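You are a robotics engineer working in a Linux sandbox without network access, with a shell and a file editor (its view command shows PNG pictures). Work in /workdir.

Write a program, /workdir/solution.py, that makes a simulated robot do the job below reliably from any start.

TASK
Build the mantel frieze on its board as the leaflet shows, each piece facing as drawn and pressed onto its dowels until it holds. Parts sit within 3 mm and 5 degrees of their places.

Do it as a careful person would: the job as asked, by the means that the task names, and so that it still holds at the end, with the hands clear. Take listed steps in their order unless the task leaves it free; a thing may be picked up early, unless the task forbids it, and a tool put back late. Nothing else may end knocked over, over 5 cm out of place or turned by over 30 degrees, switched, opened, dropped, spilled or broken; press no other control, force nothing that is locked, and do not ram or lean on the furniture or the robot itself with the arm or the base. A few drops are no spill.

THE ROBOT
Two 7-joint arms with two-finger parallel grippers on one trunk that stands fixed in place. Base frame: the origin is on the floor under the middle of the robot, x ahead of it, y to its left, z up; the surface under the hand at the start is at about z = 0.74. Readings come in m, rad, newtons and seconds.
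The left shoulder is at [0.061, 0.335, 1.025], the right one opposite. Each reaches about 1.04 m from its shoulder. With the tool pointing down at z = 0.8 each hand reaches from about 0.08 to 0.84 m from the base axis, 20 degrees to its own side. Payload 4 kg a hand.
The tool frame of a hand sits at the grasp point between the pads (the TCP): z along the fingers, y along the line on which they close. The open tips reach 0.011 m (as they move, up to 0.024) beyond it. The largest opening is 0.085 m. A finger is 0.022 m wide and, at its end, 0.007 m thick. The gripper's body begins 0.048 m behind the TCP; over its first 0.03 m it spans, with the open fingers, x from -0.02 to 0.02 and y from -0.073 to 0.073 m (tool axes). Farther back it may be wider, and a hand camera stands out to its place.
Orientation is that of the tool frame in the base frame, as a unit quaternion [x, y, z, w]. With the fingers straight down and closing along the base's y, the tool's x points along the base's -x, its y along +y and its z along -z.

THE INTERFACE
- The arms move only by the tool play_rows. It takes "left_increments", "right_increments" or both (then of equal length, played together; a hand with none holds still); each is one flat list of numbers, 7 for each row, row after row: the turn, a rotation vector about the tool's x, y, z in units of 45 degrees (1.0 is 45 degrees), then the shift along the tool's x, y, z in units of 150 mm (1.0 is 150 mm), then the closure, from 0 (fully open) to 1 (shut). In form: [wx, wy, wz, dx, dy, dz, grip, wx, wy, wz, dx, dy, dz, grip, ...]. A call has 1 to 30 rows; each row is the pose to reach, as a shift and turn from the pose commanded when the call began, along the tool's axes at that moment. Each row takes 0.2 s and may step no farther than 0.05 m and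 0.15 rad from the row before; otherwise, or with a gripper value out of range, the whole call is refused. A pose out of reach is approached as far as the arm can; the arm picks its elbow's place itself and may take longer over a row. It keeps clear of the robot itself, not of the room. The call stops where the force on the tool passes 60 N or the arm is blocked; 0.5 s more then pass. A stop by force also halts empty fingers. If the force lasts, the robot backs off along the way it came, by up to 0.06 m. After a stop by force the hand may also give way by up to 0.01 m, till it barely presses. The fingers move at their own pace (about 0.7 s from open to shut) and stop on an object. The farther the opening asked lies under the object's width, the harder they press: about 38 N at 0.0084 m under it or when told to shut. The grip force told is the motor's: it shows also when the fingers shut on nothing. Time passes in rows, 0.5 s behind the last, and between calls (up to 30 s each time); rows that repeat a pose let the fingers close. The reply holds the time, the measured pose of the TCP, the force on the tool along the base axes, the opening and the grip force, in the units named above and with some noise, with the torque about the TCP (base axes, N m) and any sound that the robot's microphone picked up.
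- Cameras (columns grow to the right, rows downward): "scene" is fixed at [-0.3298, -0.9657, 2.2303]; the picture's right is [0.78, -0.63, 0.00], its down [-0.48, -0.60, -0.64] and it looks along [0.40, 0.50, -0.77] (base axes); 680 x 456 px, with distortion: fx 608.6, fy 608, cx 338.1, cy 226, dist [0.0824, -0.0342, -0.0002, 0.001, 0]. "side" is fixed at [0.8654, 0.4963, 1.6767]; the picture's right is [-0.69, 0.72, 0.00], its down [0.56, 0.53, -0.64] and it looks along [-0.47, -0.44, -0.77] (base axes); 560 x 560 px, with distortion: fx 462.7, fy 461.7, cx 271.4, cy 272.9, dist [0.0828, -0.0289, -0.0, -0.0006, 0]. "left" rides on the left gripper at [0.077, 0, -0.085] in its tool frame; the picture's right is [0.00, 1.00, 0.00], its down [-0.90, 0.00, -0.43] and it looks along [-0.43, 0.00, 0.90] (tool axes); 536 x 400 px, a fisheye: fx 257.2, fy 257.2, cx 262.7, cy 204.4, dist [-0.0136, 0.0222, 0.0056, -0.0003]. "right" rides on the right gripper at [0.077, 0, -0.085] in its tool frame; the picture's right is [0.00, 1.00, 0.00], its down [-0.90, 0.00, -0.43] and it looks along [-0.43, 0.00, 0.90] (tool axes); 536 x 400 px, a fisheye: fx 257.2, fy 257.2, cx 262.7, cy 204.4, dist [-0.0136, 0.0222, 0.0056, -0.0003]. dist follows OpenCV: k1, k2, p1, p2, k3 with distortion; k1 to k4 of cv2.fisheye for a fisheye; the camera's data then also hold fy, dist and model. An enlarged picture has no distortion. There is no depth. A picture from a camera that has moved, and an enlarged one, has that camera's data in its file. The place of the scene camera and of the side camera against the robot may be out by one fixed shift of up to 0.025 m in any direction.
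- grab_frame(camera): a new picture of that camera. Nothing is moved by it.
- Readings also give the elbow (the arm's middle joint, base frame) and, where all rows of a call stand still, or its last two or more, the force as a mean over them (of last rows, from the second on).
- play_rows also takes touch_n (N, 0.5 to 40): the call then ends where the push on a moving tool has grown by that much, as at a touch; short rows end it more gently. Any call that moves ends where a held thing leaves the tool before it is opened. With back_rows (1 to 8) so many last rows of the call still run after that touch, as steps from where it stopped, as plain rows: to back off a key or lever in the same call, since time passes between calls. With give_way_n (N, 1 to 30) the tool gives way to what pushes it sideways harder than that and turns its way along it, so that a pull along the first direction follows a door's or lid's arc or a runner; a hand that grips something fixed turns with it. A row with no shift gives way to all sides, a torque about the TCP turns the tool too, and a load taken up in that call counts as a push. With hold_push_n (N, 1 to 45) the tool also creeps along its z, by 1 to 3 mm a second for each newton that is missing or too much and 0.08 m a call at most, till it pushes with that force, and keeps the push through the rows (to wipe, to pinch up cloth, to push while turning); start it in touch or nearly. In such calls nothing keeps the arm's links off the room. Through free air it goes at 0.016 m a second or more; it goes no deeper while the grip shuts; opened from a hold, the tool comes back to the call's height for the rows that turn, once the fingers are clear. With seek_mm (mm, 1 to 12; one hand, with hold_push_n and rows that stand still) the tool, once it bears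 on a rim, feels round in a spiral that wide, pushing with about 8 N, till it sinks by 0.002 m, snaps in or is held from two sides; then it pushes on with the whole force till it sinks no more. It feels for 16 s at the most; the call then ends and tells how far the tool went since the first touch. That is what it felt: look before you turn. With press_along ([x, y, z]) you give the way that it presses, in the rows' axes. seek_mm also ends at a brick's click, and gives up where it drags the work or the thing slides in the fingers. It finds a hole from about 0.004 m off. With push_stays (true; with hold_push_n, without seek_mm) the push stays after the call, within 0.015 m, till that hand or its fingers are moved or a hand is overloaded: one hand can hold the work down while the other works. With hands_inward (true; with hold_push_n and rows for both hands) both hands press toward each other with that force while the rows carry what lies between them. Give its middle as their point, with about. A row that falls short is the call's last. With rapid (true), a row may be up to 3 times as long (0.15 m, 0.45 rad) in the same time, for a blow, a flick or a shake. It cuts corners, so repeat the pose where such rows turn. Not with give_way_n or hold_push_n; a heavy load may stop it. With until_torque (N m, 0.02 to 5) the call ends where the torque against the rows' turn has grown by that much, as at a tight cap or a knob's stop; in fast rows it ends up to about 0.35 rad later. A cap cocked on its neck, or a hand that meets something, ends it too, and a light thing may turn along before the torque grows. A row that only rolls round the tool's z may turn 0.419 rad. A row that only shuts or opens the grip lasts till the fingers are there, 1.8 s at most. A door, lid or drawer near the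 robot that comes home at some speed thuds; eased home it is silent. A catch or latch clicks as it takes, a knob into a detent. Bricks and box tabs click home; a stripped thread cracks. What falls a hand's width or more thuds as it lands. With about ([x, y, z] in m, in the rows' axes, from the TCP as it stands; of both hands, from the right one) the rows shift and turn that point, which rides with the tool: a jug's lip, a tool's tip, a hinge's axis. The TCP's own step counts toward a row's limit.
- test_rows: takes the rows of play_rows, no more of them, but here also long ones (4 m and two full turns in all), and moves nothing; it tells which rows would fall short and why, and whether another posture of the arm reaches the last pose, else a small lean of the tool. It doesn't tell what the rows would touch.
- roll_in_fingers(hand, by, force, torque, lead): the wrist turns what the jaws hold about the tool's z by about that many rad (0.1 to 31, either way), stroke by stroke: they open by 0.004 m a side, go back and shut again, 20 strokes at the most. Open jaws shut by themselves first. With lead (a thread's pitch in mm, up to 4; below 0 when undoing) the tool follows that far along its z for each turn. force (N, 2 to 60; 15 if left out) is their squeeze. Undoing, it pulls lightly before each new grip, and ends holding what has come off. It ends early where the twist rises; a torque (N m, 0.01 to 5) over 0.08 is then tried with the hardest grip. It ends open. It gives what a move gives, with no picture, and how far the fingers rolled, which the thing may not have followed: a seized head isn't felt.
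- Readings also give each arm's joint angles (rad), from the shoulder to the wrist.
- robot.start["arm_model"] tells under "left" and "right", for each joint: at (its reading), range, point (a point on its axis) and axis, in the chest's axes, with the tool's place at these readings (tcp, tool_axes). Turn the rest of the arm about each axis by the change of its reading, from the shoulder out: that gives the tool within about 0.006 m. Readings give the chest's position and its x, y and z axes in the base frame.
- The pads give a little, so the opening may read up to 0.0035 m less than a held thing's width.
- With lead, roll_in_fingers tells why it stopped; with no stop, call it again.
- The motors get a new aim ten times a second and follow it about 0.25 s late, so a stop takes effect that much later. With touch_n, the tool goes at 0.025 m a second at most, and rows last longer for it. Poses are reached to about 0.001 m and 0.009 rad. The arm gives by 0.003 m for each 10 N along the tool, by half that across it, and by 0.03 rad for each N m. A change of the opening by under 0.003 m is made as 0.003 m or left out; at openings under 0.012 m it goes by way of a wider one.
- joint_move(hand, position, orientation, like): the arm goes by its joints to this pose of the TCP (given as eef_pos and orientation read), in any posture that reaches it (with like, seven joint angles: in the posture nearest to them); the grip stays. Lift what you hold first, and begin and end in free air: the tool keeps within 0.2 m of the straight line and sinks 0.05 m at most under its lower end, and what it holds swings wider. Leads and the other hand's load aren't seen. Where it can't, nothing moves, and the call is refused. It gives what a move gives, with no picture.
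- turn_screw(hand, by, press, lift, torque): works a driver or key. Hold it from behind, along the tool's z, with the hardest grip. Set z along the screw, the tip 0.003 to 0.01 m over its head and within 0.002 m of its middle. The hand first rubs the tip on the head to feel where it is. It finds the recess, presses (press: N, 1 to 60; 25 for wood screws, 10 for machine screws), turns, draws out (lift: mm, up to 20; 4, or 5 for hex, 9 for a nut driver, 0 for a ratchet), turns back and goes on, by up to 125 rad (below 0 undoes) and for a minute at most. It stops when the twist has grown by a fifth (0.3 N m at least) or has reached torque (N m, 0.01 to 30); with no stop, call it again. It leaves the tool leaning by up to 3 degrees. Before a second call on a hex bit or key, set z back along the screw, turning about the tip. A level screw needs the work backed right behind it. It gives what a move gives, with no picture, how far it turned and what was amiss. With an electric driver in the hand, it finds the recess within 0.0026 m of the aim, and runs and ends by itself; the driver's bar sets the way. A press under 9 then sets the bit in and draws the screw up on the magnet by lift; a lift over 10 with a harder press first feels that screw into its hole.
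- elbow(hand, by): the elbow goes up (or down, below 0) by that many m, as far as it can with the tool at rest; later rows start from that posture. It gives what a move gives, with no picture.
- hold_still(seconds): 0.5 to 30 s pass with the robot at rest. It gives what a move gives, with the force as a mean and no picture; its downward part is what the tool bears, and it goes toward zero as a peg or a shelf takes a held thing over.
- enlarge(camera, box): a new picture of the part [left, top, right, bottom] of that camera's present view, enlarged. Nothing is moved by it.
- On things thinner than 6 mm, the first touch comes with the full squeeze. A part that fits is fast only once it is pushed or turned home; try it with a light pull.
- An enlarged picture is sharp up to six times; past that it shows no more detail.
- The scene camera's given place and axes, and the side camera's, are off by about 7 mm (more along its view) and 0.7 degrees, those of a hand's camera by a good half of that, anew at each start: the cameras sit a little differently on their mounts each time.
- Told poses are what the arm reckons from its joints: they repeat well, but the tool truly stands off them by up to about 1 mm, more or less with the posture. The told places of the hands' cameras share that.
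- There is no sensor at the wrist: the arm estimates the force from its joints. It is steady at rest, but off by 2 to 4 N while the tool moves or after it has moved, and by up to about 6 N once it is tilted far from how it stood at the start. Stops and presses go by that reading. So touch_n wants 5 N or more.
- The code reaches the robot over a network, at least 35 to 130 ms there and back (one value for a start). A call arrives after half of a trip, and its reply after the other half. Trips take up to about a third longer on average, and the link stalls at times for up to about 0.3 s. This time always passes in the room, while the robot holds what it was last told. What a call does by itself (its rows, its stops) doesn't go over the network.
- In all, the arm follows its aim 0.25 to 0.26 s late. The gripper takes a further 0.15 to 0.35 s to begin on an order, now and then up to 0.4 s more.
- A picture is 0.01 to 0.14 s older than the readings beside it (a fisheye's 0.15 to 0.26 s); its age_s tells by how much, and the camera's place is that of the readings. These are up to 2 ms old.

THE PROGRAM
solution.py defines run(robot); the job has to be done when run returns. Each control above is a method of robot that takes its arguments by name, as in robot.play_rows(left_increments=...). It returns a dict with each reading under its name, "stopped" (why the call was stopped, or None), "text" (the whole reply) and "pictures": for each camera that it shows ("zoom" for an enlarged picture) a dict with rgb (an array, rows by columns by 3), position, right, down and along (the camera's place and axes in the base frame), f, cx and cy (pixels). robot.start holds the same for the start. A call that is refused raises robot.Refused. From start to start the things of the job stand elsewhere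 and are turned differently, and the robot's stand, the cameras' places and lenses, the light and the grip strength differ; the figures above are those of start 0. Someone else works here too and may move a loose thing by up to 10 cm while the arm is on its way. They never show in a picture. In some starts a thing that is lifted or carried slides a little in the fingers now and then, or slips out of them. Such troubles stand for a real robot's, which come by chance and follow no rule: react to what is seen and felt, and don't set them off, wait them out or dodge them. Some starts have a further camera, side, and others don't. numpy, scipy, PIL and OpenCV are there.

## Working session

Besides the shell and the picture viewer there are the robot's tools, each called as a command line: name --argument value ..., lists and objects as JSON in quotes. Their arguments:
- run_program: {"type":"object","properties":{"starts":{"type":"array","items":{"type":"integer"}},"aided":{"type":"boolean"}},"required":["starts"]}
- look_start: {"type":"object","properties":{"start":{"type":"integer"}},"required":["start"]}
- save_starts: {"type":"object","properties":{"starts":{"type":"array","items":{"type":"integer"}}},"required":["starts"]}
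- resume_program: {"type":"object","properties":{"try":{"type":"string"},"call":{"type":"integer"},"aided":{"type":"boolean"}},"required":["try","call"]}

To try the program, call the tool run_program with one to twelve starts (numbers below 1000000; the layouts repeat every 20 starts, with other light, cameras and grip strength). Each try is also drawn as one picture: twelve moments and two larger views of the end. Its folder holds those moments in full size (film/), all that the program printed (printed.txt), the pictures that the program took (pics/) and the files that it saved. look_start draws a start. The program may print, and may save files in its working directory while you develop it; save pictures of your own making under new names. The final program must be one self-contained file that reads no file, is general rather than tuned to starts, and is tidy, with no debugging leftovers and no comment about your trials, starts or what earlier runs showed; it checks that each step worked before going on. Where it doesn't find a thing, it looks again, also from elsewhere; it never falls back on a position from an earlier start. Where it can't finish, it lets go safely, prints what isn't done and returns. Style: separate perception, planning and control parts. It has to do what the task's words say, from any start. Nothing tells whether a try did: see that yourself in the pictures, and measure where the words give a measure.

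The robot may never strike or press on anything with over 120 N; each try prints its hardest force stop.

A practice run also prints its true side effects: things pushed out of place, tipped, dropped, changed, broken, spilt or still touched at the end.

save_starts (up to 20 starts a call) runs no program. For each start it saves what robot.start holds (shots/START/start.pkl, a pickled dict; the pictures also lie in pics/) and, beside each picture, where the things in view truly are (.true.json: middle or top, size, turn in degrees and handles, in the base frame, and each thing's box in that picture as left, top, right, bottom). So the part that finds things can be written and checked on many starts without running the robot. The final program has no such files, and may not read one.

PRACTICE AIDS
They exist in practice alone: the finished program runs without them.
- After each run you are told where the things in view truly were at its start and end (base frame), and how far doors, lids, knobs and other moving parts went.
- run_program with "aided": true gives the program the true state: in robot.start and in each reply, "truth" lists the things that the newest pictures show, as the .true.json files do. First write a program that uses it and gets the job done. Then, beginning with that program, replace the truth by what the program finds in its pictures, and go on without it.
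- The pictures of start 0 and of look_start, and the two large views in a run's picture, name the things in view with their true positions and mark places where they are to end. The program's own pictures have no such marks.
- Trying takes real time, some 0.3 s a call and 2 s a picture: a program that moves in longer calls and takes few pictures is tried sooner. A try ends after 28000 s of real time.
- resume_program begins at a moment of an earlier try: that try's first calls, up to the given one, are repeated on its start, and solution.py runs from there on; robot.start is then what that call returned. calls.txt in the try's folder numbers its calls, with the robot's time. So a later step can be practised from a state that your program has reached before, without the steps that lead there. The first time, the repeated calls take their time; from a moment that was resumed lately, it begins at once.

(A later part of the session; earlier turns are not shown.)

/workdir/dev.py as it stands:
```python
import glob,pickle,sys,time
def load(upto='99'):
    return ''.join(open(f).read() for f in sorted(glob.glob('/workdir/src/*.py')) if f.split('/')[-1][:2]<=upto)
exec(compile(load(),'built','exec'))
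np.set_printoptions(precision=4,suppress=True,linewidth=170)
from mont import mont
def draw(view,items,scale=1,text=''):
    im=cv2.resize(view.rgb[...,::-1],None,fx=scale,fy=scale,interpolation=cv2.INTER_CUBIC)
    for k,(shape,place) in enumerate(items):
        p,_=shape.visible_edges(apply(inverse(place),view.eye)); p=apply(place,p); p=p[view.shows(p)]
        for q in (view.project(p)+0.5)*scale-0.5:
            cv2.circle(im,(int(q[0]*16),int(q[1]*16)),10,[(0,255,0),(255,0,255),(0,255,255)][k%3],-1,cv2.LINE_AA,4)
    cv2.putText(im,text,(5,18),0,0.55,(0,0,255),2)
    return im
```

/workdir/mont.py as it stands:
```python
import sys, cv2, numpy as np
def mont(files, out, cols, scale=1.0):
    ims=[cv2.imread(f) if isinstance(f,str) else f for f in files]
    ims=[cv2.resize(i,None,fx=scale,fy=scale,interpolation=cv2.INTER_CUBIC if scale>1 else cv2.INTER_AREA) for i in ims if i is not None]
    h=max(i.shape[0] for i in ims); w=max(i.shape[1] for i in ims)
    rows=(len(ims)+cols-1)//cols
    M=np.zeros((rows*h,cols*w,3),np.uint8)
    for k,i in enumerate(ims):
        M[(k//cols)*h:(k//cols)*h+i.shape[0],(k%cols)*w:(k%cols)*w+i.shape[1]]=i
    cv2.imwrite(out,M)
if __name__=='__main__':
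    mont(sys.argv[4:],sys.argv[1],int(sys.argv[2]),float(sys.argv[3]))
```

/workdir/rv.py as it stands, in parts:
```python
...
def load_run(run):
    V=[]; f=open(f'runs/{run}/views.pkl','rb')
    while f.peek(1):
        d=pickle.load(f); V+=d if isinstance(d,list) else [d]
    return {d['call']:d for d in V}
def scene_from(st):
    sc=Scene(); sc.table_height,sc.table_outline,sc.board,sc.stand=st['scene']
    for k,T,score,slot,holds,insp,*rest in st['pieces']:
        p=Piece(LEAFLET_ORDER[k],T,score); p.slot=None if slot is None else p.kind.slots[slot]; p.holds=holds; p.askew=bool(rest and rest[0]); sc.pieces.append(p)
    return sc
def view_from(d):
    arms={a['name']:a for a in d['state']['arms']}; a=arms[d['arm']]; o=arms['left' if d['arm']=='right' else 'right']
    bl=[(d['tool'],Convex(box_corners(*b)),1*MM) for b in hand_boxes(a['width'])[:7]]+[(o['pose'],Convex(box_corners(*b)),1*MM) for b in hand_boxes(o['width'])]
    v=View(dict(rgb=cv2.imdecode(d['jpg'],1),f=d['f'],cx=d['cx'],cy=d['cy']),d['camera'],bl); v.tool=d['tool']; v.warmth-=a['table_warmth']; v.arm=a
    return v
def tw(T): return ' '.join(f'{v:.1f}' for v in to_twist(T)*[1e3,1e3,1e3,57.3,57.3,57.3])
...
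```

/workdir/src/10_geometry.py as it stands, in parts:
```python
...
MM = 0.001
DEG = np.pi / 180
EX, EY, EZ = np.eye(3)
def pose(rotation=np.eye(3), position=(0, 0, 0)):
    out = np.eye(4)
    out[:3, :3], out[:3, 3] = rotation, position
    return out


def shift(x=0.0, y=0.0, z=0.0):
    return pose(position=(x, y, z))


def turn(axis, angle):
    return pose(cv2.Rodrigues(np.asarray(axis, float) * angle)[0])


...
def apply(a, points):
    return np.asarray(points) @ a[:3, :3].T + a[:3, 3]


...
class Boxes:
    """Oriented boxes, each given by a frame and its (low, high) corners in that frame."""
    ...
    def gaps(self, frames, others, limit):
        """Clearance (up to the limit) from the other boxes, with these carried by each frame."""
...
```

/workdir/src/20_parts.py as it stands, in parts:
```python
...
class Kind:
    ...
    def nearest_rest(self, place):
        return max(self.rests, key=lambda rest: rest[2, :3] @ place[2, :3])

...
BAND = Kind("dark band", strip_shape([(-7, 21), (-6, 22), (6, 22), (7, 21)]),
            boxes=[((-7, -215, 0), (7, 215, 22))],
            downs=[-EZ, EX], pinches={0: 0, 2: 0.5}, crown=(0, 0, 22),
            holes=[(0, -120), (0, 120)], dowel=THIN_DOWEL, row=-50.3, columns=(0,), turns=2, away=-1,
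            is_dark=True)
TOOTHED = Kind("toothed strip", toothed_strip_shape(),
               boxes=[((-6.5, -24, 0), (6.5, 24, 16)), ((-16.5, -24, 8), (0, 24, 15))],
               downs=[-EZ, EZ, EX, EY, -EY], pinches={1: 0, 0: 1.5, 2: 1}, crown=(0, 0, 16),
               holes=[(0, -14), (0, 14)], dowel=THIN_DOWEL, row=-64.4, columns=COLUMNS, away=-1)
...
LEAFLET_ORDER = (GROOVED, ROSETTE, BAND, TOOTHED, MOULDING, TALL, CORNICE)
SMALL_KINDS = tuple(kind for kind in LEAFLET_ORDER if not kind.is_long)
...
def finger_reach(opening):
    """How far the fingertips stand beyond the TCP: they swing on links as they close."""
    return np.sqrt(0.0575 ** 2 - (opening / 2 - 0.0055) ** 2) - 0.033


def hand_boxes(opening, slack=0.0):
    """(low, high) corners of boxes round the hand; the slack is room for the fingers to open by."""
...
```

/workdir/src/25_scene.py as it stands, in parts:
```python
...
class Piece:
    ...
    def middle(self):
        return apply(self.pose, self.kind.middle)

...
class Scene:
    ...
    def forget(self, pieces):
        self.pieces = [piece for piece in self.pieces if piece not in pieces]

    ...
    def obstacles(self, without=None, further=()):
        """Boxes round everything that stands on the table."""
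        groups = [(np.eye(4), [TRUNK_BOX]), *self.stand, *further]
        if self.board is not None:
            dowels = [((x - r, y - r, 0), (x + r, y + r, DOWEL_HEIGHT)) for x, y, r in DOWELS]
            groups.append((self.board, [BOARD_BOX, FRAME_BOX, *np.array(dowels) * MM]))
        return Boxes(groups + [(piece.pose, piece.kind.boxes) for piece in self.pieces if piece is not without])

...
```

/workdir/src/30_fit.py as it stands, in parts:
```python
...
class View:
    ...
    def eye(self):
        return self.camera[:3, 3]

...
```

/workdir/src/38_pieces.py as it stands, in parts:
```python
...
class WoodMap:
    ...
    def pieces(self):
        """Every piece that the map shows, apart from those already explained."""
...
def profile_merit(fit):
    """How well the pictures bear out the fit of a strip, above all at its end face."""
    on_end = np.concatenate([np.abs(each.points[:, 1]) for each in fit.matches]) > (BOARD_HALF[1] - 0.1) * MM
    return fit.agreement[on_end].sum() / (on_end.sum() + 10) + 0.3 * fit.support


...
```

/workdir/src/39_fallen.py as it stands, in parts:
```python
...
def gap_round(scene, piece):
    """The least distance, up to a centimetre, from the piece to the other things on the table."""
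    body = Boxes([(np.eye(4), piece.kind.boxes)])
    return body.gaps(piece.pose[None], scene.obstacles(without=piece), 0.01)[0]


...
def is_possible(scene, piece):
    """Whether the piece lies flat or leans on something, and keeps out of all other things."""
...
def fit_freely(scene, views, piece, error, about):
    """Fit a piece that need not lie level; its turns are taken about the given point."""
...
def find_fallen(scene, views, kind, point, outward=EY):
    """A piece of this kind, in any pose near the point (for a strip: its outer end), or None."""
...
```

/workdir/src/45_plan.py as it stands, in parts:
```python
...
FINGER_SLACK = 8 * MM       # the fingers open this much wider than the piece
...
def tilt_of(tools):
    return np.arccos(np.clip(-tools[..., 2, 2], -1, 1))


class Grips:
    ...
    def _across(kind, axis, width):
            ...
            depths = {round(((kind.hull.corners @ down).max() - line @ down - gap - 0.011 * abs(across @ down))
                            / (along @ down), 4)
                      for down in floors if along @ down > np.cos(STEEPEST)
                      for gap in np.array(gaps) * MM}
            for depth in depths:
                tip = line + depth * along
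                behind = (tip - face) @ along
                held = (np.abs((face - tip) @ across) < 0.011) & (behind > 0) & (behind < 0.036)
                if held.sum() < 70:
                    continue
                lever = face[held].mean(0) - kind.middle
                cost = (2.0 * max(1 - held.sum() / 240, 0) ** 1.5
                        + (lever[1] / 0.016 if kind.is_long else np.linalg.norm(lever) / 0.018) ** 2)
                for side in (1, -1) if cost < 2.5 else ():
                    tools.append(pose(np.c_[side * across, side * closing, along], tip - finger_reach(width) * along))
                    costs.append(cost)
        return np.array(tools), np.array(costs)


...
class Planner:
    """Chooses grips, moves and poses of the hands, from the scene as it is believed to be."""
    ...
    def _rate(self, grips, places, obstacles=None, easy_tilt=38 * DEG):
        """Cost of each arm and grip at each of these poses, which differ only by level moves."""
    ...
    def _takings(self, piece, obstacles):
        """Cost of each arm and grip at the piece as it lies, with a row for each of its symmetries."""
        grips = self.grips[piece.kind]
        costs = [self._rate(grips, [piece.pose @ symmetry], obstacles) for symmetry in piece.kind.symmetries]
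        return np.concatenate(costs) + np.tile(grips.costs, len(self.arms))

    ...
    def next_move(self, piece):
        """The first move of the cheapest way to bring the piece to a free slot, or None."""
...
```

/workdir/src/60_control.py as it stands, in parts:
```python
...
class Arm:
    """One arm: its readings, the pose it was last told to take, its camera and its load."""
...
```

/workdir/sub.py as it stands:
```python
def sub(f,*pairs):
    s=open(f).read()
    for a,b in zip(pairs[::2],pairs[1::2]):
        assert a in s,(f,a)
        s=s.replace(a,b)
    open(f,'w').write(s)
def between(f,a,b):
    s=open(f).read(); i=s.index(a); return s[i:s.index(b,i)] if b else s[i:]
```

View /workdir/runs/024_start14/film.png

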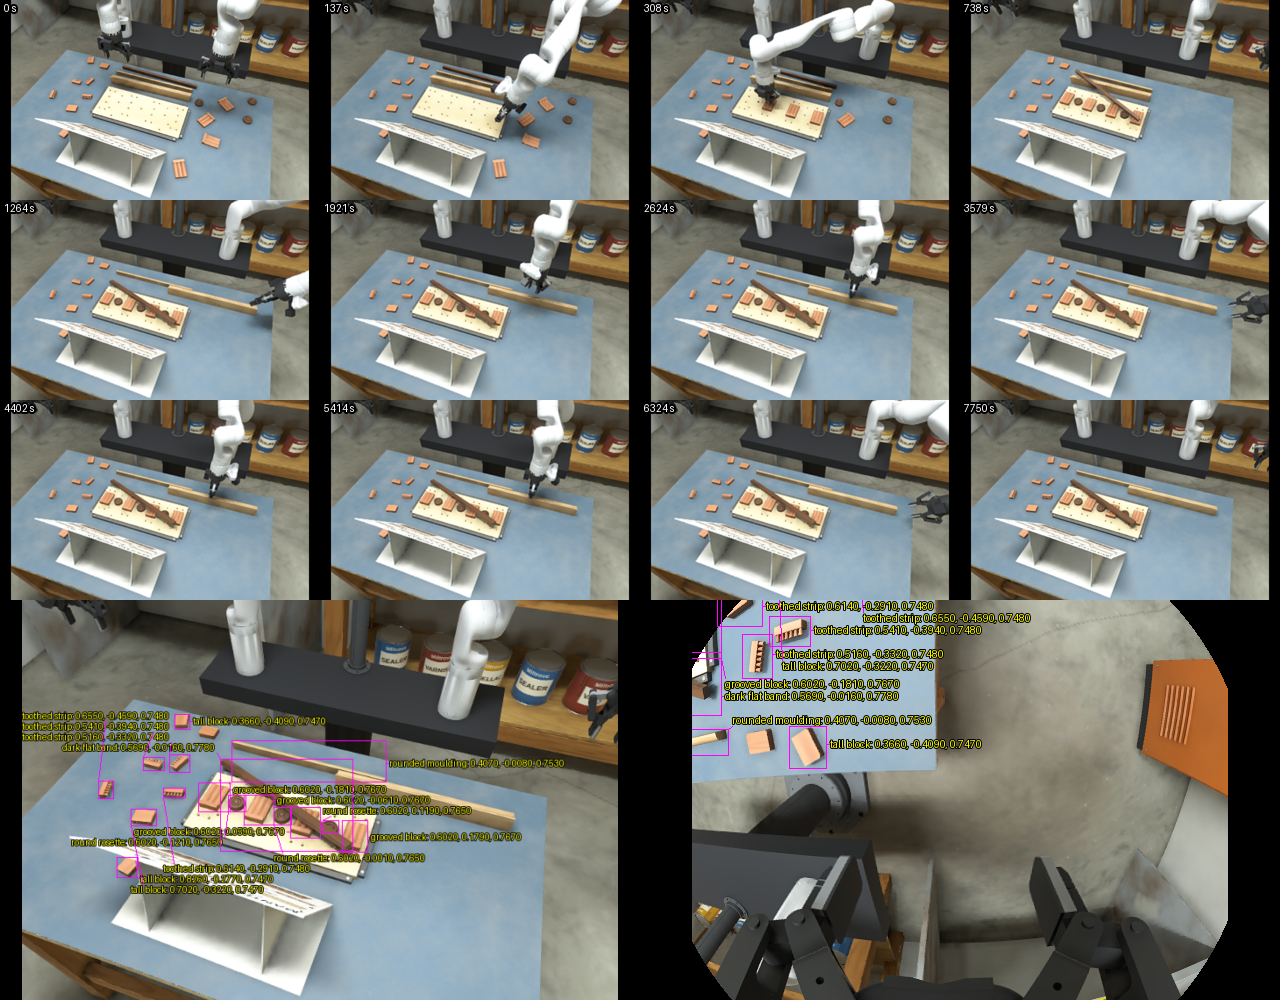

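```bash
cd /workdir; cat t13.py; for r in runs/0*; do grep -B3 "SETBACK.*slipped" $r/printed.txt | grep -v "^--" | grep "picked\|SETBACK\|MOVE" | cut -c1-100 | sed "s|^|${r#runs/} |"; done
```

```text
from dev import *
from rv import load_run,scene_from
import json
def truth(s): 
    return json.load(open(glob.glob(f'shots/{s}/pics/*scene.true.json')[0]))['things']
base=scene_from(load_run('021_start9')[509]['state'])
pl=None; rng=np.random.default_rng(0)
for s in eval(sys.argv[1]):
    T=truth(s%20); st=pickle.load(open(f'shots/{s%20}/start.pkl','rb')); arms=[Arm(n,st) for n in('left','right')]
    by={t['name'][:7]:t for t in T}
    bx=0.51+0.05*round((by['rounded']['centre'][0]+0.195-0.51)/0.05); byy=np.clip(round(by['rounded']['centre'][1]/0.05)*0.05,-0.1,0.1)
    sc=Scene(); d=np.array([bx,byy])-base.board[:2,3]; D=shift(*d)
    sc.board=D@base.board; sc.table_outline=base.table_outline+d; sc.stand=[(D@f,b) for f,b in base.stand]
    for k,n in((BAND,'dark fl'),(MOULDING,'rounded')):
        t=by[n]; sc.pieces.append(Piece(k,shift(*t['centre'][:2],.74)@turn(EZ,(t['yaw']+90)*DEG)))
    sc.pieces.append(Piece(CORNICE,shift(bx-0.14,byy+rng.uniform(-.03,.03),.74)))
    if s>=20:
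        sc.pieces[1].pose=shift(bx-0.14-0.023-rng.uniform(.012,.025),byy,.74); sc.pieces[0].pose=shift(sc.pieces[1].pose[0,3]-0.015-rng.uniform(.012,.02),byy,.74)
    for t in T:
        if t['name'][:4] in('tall',): sc.pieces.append(Piece(TALL,shift(*t['centre'][:2],.74)@turn(EZ,t['yaw']*DEG+np.pi/2)@TALL.rests[1]))
    if pl is None: pl=Planner(sc,arms)
    pl.scene,pl.arms=sc,arms; o=f'{s} b{bx:.2f} gaps {(sc.pieces[1].pose[0,3]-sc.pieces[0].pose[0,3])*1e3-15:.0f} {(sc.pieces[2].pose[0,3]-sc.pieces[1].pose[0,3])*1e3-23:.0f}'; t0=time.time()
    for k in LEAFLET_ORDER:
        if not k.is_long:
            sc.forget([p for p in sc.loose if p.kind is k])
            for sl in k.slots: p=Piece(k,sc.board@sl); p.slot=sl; sc.pieces.append(p)
            continue
        p=[p for p in sc.loose if p.kind is k][0]; o+=' | '+k.name[:4]
        for n in range(5):
            m=pl.next_move(p)
            if m is None and len(sys.argv)>2:
                g=pl.grips[k]; ob=sc.obstacles(p); end=sc.board@k.slots[0]
                tk=pl._takings(p,ob).min(0); a=pl._rate(g,[end])[0]; b=pl._rate(g,[end],ob)[0]
                print(k.name,len(g.poses),'take',np.isfinite(tk).sum(),'reach',np.isfinite(a).sum(),'free',np.isfinite(b).sum(), sorted(set(np.round(tilt_of(g.poses)/DEG))))
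                for c in np.flatnonzero(np.isfinite(a))[:30]:
                    ai,gi=divmod(c,len(g.poses)); T=end@g.poses[gi]; hb=hand_boxes(g.widths[gi],FINGER_SLACK)
                    print(ai,f'{tilt_of(T)/DEG:.0f}',T[:3,0].round(1),apply(g.poses[gi],(0,0,finger_reach(g.widths[gi]))).round(3),f'{a[c]:.1f} {b[c]:.1f} {tk[c]:.1f}',np.array(arms[ai].reach.posture(T)).round(3),[int(1e3*Boxes([(np.eye(4),[h])]).gaps(T[None],ob,0.009)[0]) for h in hb])
            if m is None:
                for q in pl.crowding(p):
                    m=pl.move_aside(q,p)
                    if m: o+=f' ASIDE {q.kind.name[:4]} {(m.goal[:2,3]-q.pose[:2,3]).round(2)} {heading(m.goal)/DEG:.0f}'; break
            if m is None: o+=' NONE'; p.slot=k.slots[0]; break
            tip=apply(m.hold,(0,0,finger_reach(m.width)))
            o+=f" {m.arm.name[0]}{m.width*1e3:.0f}/{tilt_of(m.start@m.hold)/DEG:.0f}/{tilt_of(m.goal@m.hold)/DEG:.0f} tip{tip[2]*1e3:.0f} y{tip[1]*1e3:.0f} s{m.arm.reach.posture(m.goal@m.hold)[0]:.3f}"
            m.piece.pose=m.goal
            if m.slot is not None: p.slot=m.slot; break
        p.pose=sc.board@p.slot; pp=pl.press_pose(p,np.zeros(2)); o+=(f" P{tilt_of(pp[1])/DEG:.0f}" if pp else ' NOPRESS')
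    print(o,f'{time.time()-t0:.0f}s',flush=True)
020_start5 [155 344s 157]   picked w70.0 [ 0.2  0.3 -0.9]
020_start5 [156 347s 160] SETBACK the grooved block slipped out of the fingers
021_start8 [368 678s 1211]   picked w47.9 [ 0.6 -0.7 -1.3]
021_start8 [369 680s 1212] SETBACK the toothed strip slipped out of the fingers
021_start9 [243 544s 381]   picked w41.6 [ 0.2  1.2 -0.1]
021_start9 [244 547s 382] SETBACK the rosette slipped out of the fingers
023_start9 [496 1027s 446] MOVE rounded moulding left w16 tilt 0/0 to [0.595 0.05  0.758] slot q [-1.031  0.679
023_start9 [503 1039s 450] SETBACK the rounded moulding slipped out of the fingers
023_start9 [561 1245s 578] MOVE rounded moulding left w16 tilt 0/0 to [0.595 0.05  0.758] slot q [-0.365  0.649
023_start9 [568 1258s 583] SETBACK the rounded moulding slipped out of the fingers
024_start15 [705 1375s 864]   picked w47.9 [ 1.3 -0.5 -1. ]
024_start15 [706 1379s 867] SETBACK the tall block slipped out of the fingers
```

```bash
cd /workdir; cat > t16.py <<'EOF'
from rv import *
def setup(run,call):
    st=pickle.load(open(f'runs/{run}/state{call}.pkl','rb')); sc=scene_from(st)
    first=pickle.load(open(f'runs/{run}/start.pkl','rb')); arms=[Arm(n,first) for n in('left','right')]
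    for a,d in zip(arms,st['arms']): a.__dict__.update(d)
    return sc,arms,Planner(sc,arms)
if __name__=='__main__':
    sc,arms,pl=setup('024_start16',496)
    p=[p for p in sc.loose if p.kind is TOOTHED and abs(p.middle[0]-0.491)<0.01][0]
    print(tw(p.pose),tw(sc.board))
    g=pl.grips[TOOTHED]; ob=sc.obstacles(p)
    free=pl._rate(g,[p.pose]).reshape(2,-1); tk=pl._takings(p,ob).min(0).reshape(2,-1)
    print(np.isfinite(free).sum(1),np.isfinite(tk).sum(1))
    for gi in np.flatnonzero(np.isfinite(free).any(0)):
        T=p.pose@g.poses[gi]; hb=hand_boxes(g.widths[gi],FINGER_SLACK)
        if tilt_of(T)<0.4 and T[1,1]>0: print(f'w{g.widths[gi]*1e3:.0f} {tilt_of(T)/DEG:.0f}',apply(T,(0,0,finger_reach(g.widths[gi]))).round(4),f'{g.costs[gi]:.1f}',tk[:,gi],round(Boxes([(np.eye(4),hb)]).gaps(T[None],ob,0.009)[0]*1e3,1))
EOF
python3 t16.py | head -50; python3 rv.py 024_start16 "[498]" 
```

```text
483.0 137.4 746.0 0.8 90.0 -0.8 609.8 99.2 757.8 -0.1 -0.1 -0.1
[410 292] [56 58]
w48 20 [0.4914 0.1372 0.7449] 0.7 [   inf 0.9942] 4.5
w48 20 [0.4877 0.1373 0.7449] 1.0 [   inf 1.2378] 8.2
w48 20 [0.4952 0.1372 0.7449] 0.6 [inf inf] 0.8
w48 20 [0.4938 0.1372 0.7487] 1.2 [   inf 1.5917] 2.2
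w48 20 [0.4989 0.1371 0.7449] 0.7 [inf inf] -3.0
w48 20 [0.4975 0.1371 0.7487] 1.2 [inf inf] -1.6
w48 20 [0.5042 0.137  0.7449] 1.2 [inf inf] -7.5
w48 10 [0.4916 0.1372 0.7431] 0.5 [0.8296 0.58  ] 3.9
w48 10 [0.4909 0.1372 0.7468] 1.0 [1.302  1.0793] 4.5
w48 10 [0.4873 0.1373 0.7468] 1.1 [1.4474 1.2065] 8.1
w48 10 [0.488  0.1373 0.7431] 0.6 [0.9379 0.6699] 7.4
w48 10 [0.4951 0.1372 0.743 ] 0.4 [inf inf] 0.3
w48 10 [0.4944 0.1372 0.7469] 0.9 [inf inf] 1.0
w48 10 [0.4845 0.1373 0.7431] 0.9 [1.2905 1.004 ] 9.0
w48 10 [0.4987 0.1371 0.743 ] 0.7 [inf inf] -3.2
w48 10 [0.498  0.1371 0.7469] 1.1 [inf inf] -2.6
w48 10 [0.5037 0.137  0.743 ] 1.2 [inf inf] -8.3
w48 0 [0.491  0.1372 0.7412] 0.3 [0.3419 0.3419] 4.1
w48 0 [0.491  0.1372 0.745 ] 0.7 [0.7403 0.7403] 4.1
w48 0 [0.4875 0.1373 0.7412] 0.4 [0.3995 0.3995] 7.6
w48 0 [0.4875 0.1373 0.745 ] 0.8 [0.7877 0.7877] 7.6
w48 0 [0.4945 0.1372 0.7412] 0.4 [inf inf] 0.6
w48 0 [0.4945 0.1372 0.745 ] 0.8 [inf inf] 0.6
w48 0 [0.484  0.1373 0.7412] 0.7 [0.6655 0.6655] 9.0
w48 0 [0.484  0.1373 0.745 ] 1.0 [1.0001 1.0001] 9.0
w48 0 [0.498  0.1371 0.7412] 0.7 [inf inf] -2.9
w48 0 [0.498  0.1371 0.745 ] 1.0 [inf inf] -2.8
w48 0 [0.4791 0.1374 0.7412] 1.2 [1.2313 1.2313] 9.0
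w48 0 [0.503  0.137  0.7412] 1.2 [inf inf] -7.8
w48 10 [0.4905 0.1372 0.7431] 0.5 [0.677 0.677] 2.5
w48 10 [0.4912 0.1372 0.7468] 1.0 [1.1974 1.1974] 2.5
w48 10 [0.487  0.1373 0.743 ] 0.4 [0.5064 0.5064] 6.0
w48 10 [0.4877 0.1373 0.7469] 0.9 [0.9884 0.9884] 6.0
w48 10 [0.4948 0.1372 0.7468] 1.1 [inf inf] -1.0
w48 10 [0.4941 0.1372 0.7431] 0.6 [inf inf] -1.0
w48 10 [0.4834 0.1374 0.743 ] 0.7 [0.755 0.755] 9.0
w48 10 [0.4841 0.1373 0.7469] 1.1 [1.1624 1.1624] 9.0
w48 10 [0.4976 0.1371 0.7431] 0.9 [inf inf] -4.5
w48 10 [0.4783 0.1374 0.743 ] 1.2 [1.2773 1.2773] 9.0
w48 20 [0.4907 0.1372 0.7449] 0.7 [inf inf] 0.6
w48 20 [0.4869 0.1373 0.7449] 0.6 [0.8545 1.5238] 4.1
w48 20 [0.4883 0.1373 0.7487] 1.2 [1.447  2.1498] 4.1
w48 20 [0.4944 0.1372 0.7449] 1.0 [inf inf] -2.9
w48 20 [0.4832 0.1374 0.7449] 0.7 [0.9928 1.5933] 7.6
w48 20 [0.4846 0.1373 0.7487] 1.2 [1.4436 2.0774] 7.6
w48 20 [0.4779 0.1375 0.7449] 1.2 [1.4833 1.9862] 9.0
w16 0 [0.491  0.1372 0.7412] 1.0 [inf inf] -5.5
w16 0 [0.491  0.1372 0.745 ] 1.4 [inf inf] -3.6
```

View /workdir/v/a.png

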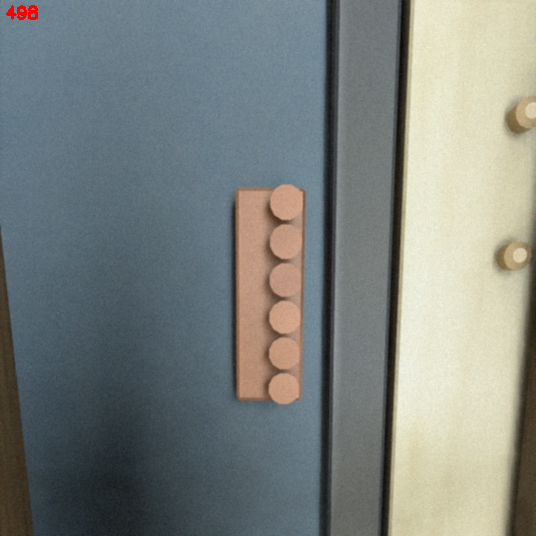

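```bash
cd /workdir; cat > ed1.py <<'EOF'
from sub import *
sub('src/45_plan.py',
'''                if held.sum() < 70:
                    continue''','''                if held.sum() < (70 if kind.is_long else 40):
                    continue''',
'''                    costs.append(cost)
        return np.array(tools)''','''                    costs.append(cost + 2.5 * (held.sum() < 70))
        return np.array(tools)''')
EOF
python3 ed1.py
cat > t17.py <<'EOF'
from t16 import *
sc,arms,pl=setup('024_start16',496); print([len(g.poses) for g in pl.grips.values()])
rng=np.random.default_rng(1); base=[p for p in sc.pieces if not(p.kind is TOOTHED and abs(p.middle[0]-0.491)<0.01)]
for k in SMALL_KINDS:
  for ri,rest in enumerate(k.rests):
    for n in range(2):
        sc.pieces=[p for p in base if p.slot is None or LEAFLET_ORDER.index(p.kind)<LEAFLET_ORDER.index(k)]
        while True:
            p=Piece(k,shift(rng.uniform(.36,.75),rng.uniform(-.35,.6),sc.table_height)@turn(EZ,rng.uniform(0,7))@rest)
            if gap_round(sc,p)>0.009: break
        sc.pieces.append(p); o=f'{k.name[:5]}{ri} {p.middle[:2].round(2)}'; t0=time.time()
        for i in range(6):
            m=pl.next_move(p)
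            if m is None: o+=' NONE'; break
            gi=[j for j,T in enumerate(pl.grips[k].poses) if T is m.hold or np.allclose(T,m.hold)][0]
            p.pose=m.goal
            o+=f" | {m.arm.name[0]}{m.width*1e3:.0f} {tilt_of(m.start@m.hold)/DEG:.0f}/{tilt_of(m.goal@m.hold)/DEG:.0f} c{pl.grips[k].costs[gi]:.1f} r{[r is k.nearest_rest(p.pose) for r in k.rests].index(True)}"
            if m.slot is not None: break
        print(o,f'{time.time()-t0:.0f}s',flush=True)
EOF
python3 t17.py
```

```text
[4260, 42, 1586, 5364, 1512, 8204, 2654]
groov0 [0.56 0.55] | l48 0/0 c0.2 r0 0s
groov0 [0.37 0.37] | l48 10/10 c0.4 r0 0s
groov1 [ 0.47 -0.2 ] | r70 50/40 c1.1 r2 | r70 60/30 c1.2 r0 4s
groov1 [0.42 0.43] | l70 30/60 c1.1 r3 | l70 50/40 c1.3 r0 6s
groov2 [ 0.67 -0.17] | r70 0/0 c0.3 r2 | r70 60/30 c1.2 r0 2s
groov2 [ 0.43 -0.27] | r70 60/30 c1.9 r0 1s
groov3 [0.7  0.48] | l70 50/40 c1.3 r0 1s
groov3 [ 0.47 -0.34] | l70 50/40 c1.3 r0 1s
roset0 [0.64 0.44] | l42 0/0 c0.8 r0 0s
roset0 [0.37 0.29] | r42 0/0 c0.8 r0 0s
roset1 [0.68 0.49] NONE 0s
roset1 [ 0.68 -0.29] NONE 0s
tooth0 [ 0.36 -0.1 ] | l48 0/0 c0.6 r0 0s
tooth0 [0.59 0.45] | l48 0/0 c0.6 r0 0s
tooth1 [ 0.4  -0.16] | r23 30/60 c1.6 r3 | r23 40/50 c1.6 r0 | l48 0/0 c0.6 r0 7s
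tooth1 [0.74 0.39] | l23 30/60 c1.6 r3 | l23 40/50 c1.6 r0 | l48 0/0 c0.6 r0 6s
tooth2 [0.56 0.4 ] | l48 10/10 c0.6 r2 | l48 60/30 c4.0 r0 3s
tooth2 [ 0.69 -0.23] | r16 0/0 c1.0 r2 | r48 60/30 c4.0 r0 3s
tooth3 [0.48 0.03] | r23 40/50 c1.7 r0 | l48 0/0 c0.6 r0 2s
tooth3 [0.55 0.57] | l16 0/0 c1.0 r3 | l23 40/50 c1.6 r0 | l48 0/0 c0.6 r0 5s
tooth4 [ 0.71 -0.33] | r16 0/0 c1.0 r4 | r23 50/40 c1.6 r0 | r48 0/0 c0.6 r0 5s
tooth4 [ 0.75 -0.1 ] | r23 40/50 c1.6 r0 | r48 0/0 c0.6 r0 1s
tall 0 [0.6  0.42] | l48 0/0 c0.0 r0 1s
tall 0 [0.39 0.56] | l48 0/0 c0.0 r0 1s
tall 1 [ 0.37 -0.17] | r48 60/30 c0.4 r0 2s
tall 1 [ 0.38 -0.18] | r48 50/40 c0.6 r0 2s
tall 2 [0.73 0.41] | l48 40/50 c0.5 r1 | l48 60/30 c0.7 r0 12s
tall 2 [0.69 0.54] | l14 50/40 c0.4 r3 | l14 60/30 c0.5 r0 9s
tall 3 [0.44 0.04] | l14 40/50 c1.0 r0 2s
tall 3 [ 0.68 -0.29] | l14 40/50 c0.7 r0 2s
```

```bash
cd /workdir; cat > t18.py <<'EOF'
from t16 import *
R=load_run('024_start14'); sc,arms,pl=setup('024_start14',336)
p=[p for p in sc.loose if p.kind is BAND][0]; print(tw(p.pose))
calls=[c for c in R if 316<c<=336]
mont([draw(view_from(R[c]),[(BAND.shape,p.pose)],text=str(c)) for c in calls],'v/a.png',3,1)
EOF
python3 t18.py
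```

```text
541.7 -3.7 785.5 20.3 107.2 -12.9
```

View /workdir/v/a.png

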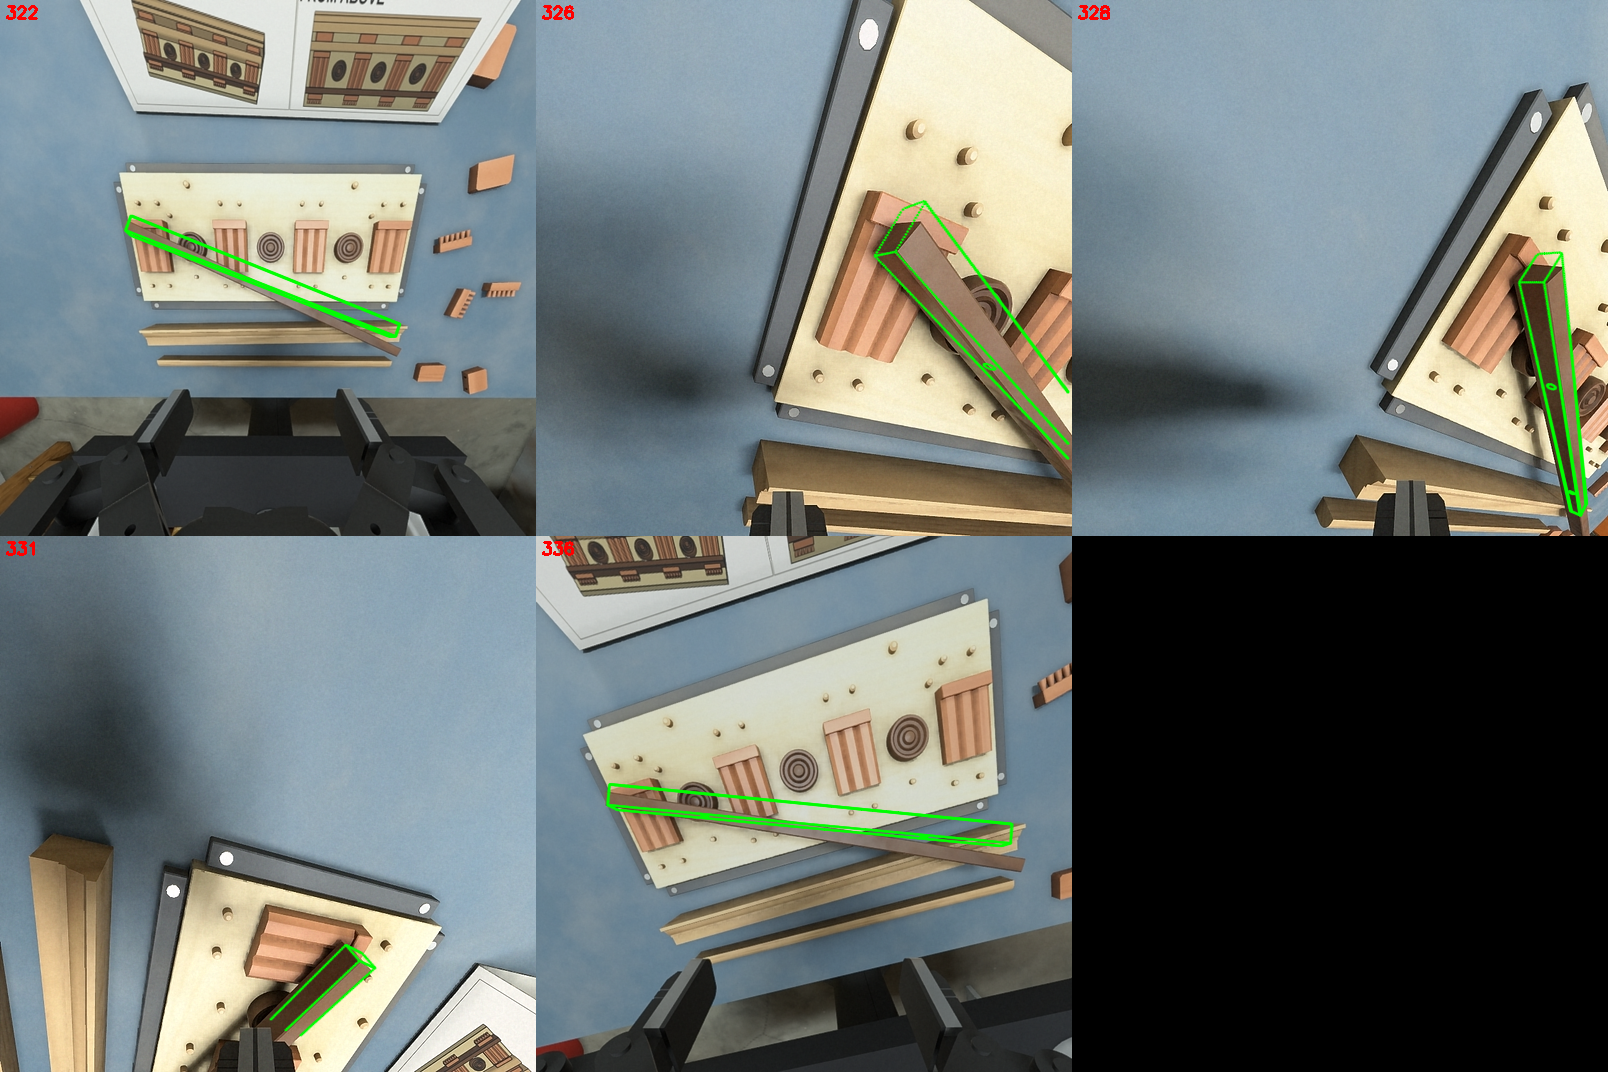

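```bash
cd /workdir; cat > t19.py <<'EOF'
from t16 import *
import dev
def trial(run,calls,kind,pt,out,show=True):
    R=load_run(run); V=[view_from(R[c]) for c in calls]; sc=scene_from(R[calls[-1]]['state']); sc.forget([p for p in sc.loose if p.kind is kind])
    L=[]; o=dev.fit_freely
    def ff(*a):
        r=o(*a); L.append((f'{profile_merit(r):.2f} {r.support:.2f}',tw(r.pose),'from',tw(a[2].pose),bool(is_possible(sc,Piece(kind,r.pose))))); return r
    dev.fit_freely=ff; t=time.time()
    p=find_fallen(sc,V,kind,np.array(pt),np.array(out,float)); dev.fit_freely=o
    print(calls,p and tw(p.pose),f'{time.time()-t:.0f}s'); [print('   ',*l) for l in sorted(L)[::-1][:6 if show else 0]]
    return V,sc,p
if __name__=='__main__':
    trial('024_start14',[326,328,331],BAND,(0.558,0.214,.74),(0,1,0))
EOF
python3 t19.py
```

```text
[326, 328, 331] 542.1 -4.1 784.9 20.2 107.2 -13.0 15s
    0.61 0.55 547.9 -7.9 794.4 -28.1 -123.4 -10.4 from 551.4 -8.0 788.1 -27.1 -127.7 -12.7 False
    0.56 0.53 548.0 -7.8 794.3 -149.2 33.9 77.4 from 551.4 -8.0 788.1 -151.2 32.1 70.5 False
    0.48 0.48 551.2 -10.1 793.3 -168.4 36.8 39.8 from 559.7 -12.9 786.5 -166.5 29.4 44.6 False
    0.48 0.48 551.2 -10.0 793.4 -32.9 -150.4 -4.2 from 559.7 -12.9 786.5 -26.1 -148.0 -7.0 False
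    0.44 0.37 556.1 -12.3 787.3 -136.1 30.3 94.3 from 564.2 -14.6 780.7 -136.7 24.1 95.7 False
    0.43 0.44 542.1 -4.1 784.9 20.2 107.2 -13.0 from 546.3 -6.0 780.7 19.2 108.7 -13.4 True
```

```bash
cd /workdir; cat > t20.py <<'EOF'
from t16 import *
R=load_run('024_start14'); calls=[326,328,331]; V=[view_from(R[c]) for c in calls]; sc=scene_from(R[331]['state']); sc.forget([p for p in sc.loose if p.kind is BAND])
L=[]
for roll in range(-90,91,15):
  for dz in (0.785,0.792):
    for dx in (0,-0.005):
        A=turn(EZ,-25*DEG)@turn(EX,-3*DEG)@turn(EY,roll*DEG); pt=np.array([0.617+dx,0.16,dz]); T=shift(*pt)@A@shift(0,-0.19,-0.011)
        r=fit_freely(sc,V,Piece(BAND,T),4*MM,pt); L.append((round(profile_merit(r),2),round(r.support,2),tw(r.pose),roll,bool(is_possible(sc,Piece(BAND,r.pose))),r.pose))
L.sort(key=lambda l:-l[0]); [print(*l[:5]) for l in L[:8]]
mont([draw(v,[(BAND.shape,L[0][5])]) for v in V+[view_from(R[322]),view_from(R[336])]],'v/a.png',3,1)
EOF
python3 t20.py
```

```text
0.78 0.77 535.0 -2.2 785.4 -1.4 6.2 -24.2 -15 True
0.44 0.51 546.9 -15.2 796.1 -12.3 -43.6 -21.8 -30 False
0.41 0.5 546.6 -16.3 796.1 -12.3 -44.1 -21.8 -45 False
0.35 0.38 543.3 -13.7 790.2 -8.1 -27.0 -23.0 -15 True
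0.34 0.33 542.2 -13.1 792.2 -13.0 -37.7 -23.3 -45 True
0.34 0.49 540.3 -13.7 777.2 -2.3 2.0 -24.2 0 False
0.34 0.63 524.7 -5.4 793.2 14.9 80.2 -21.8 90 True
0.33 0.39 539.5 -13.9 795.9 -11.4 -41.0 -22.0 -45 False
```

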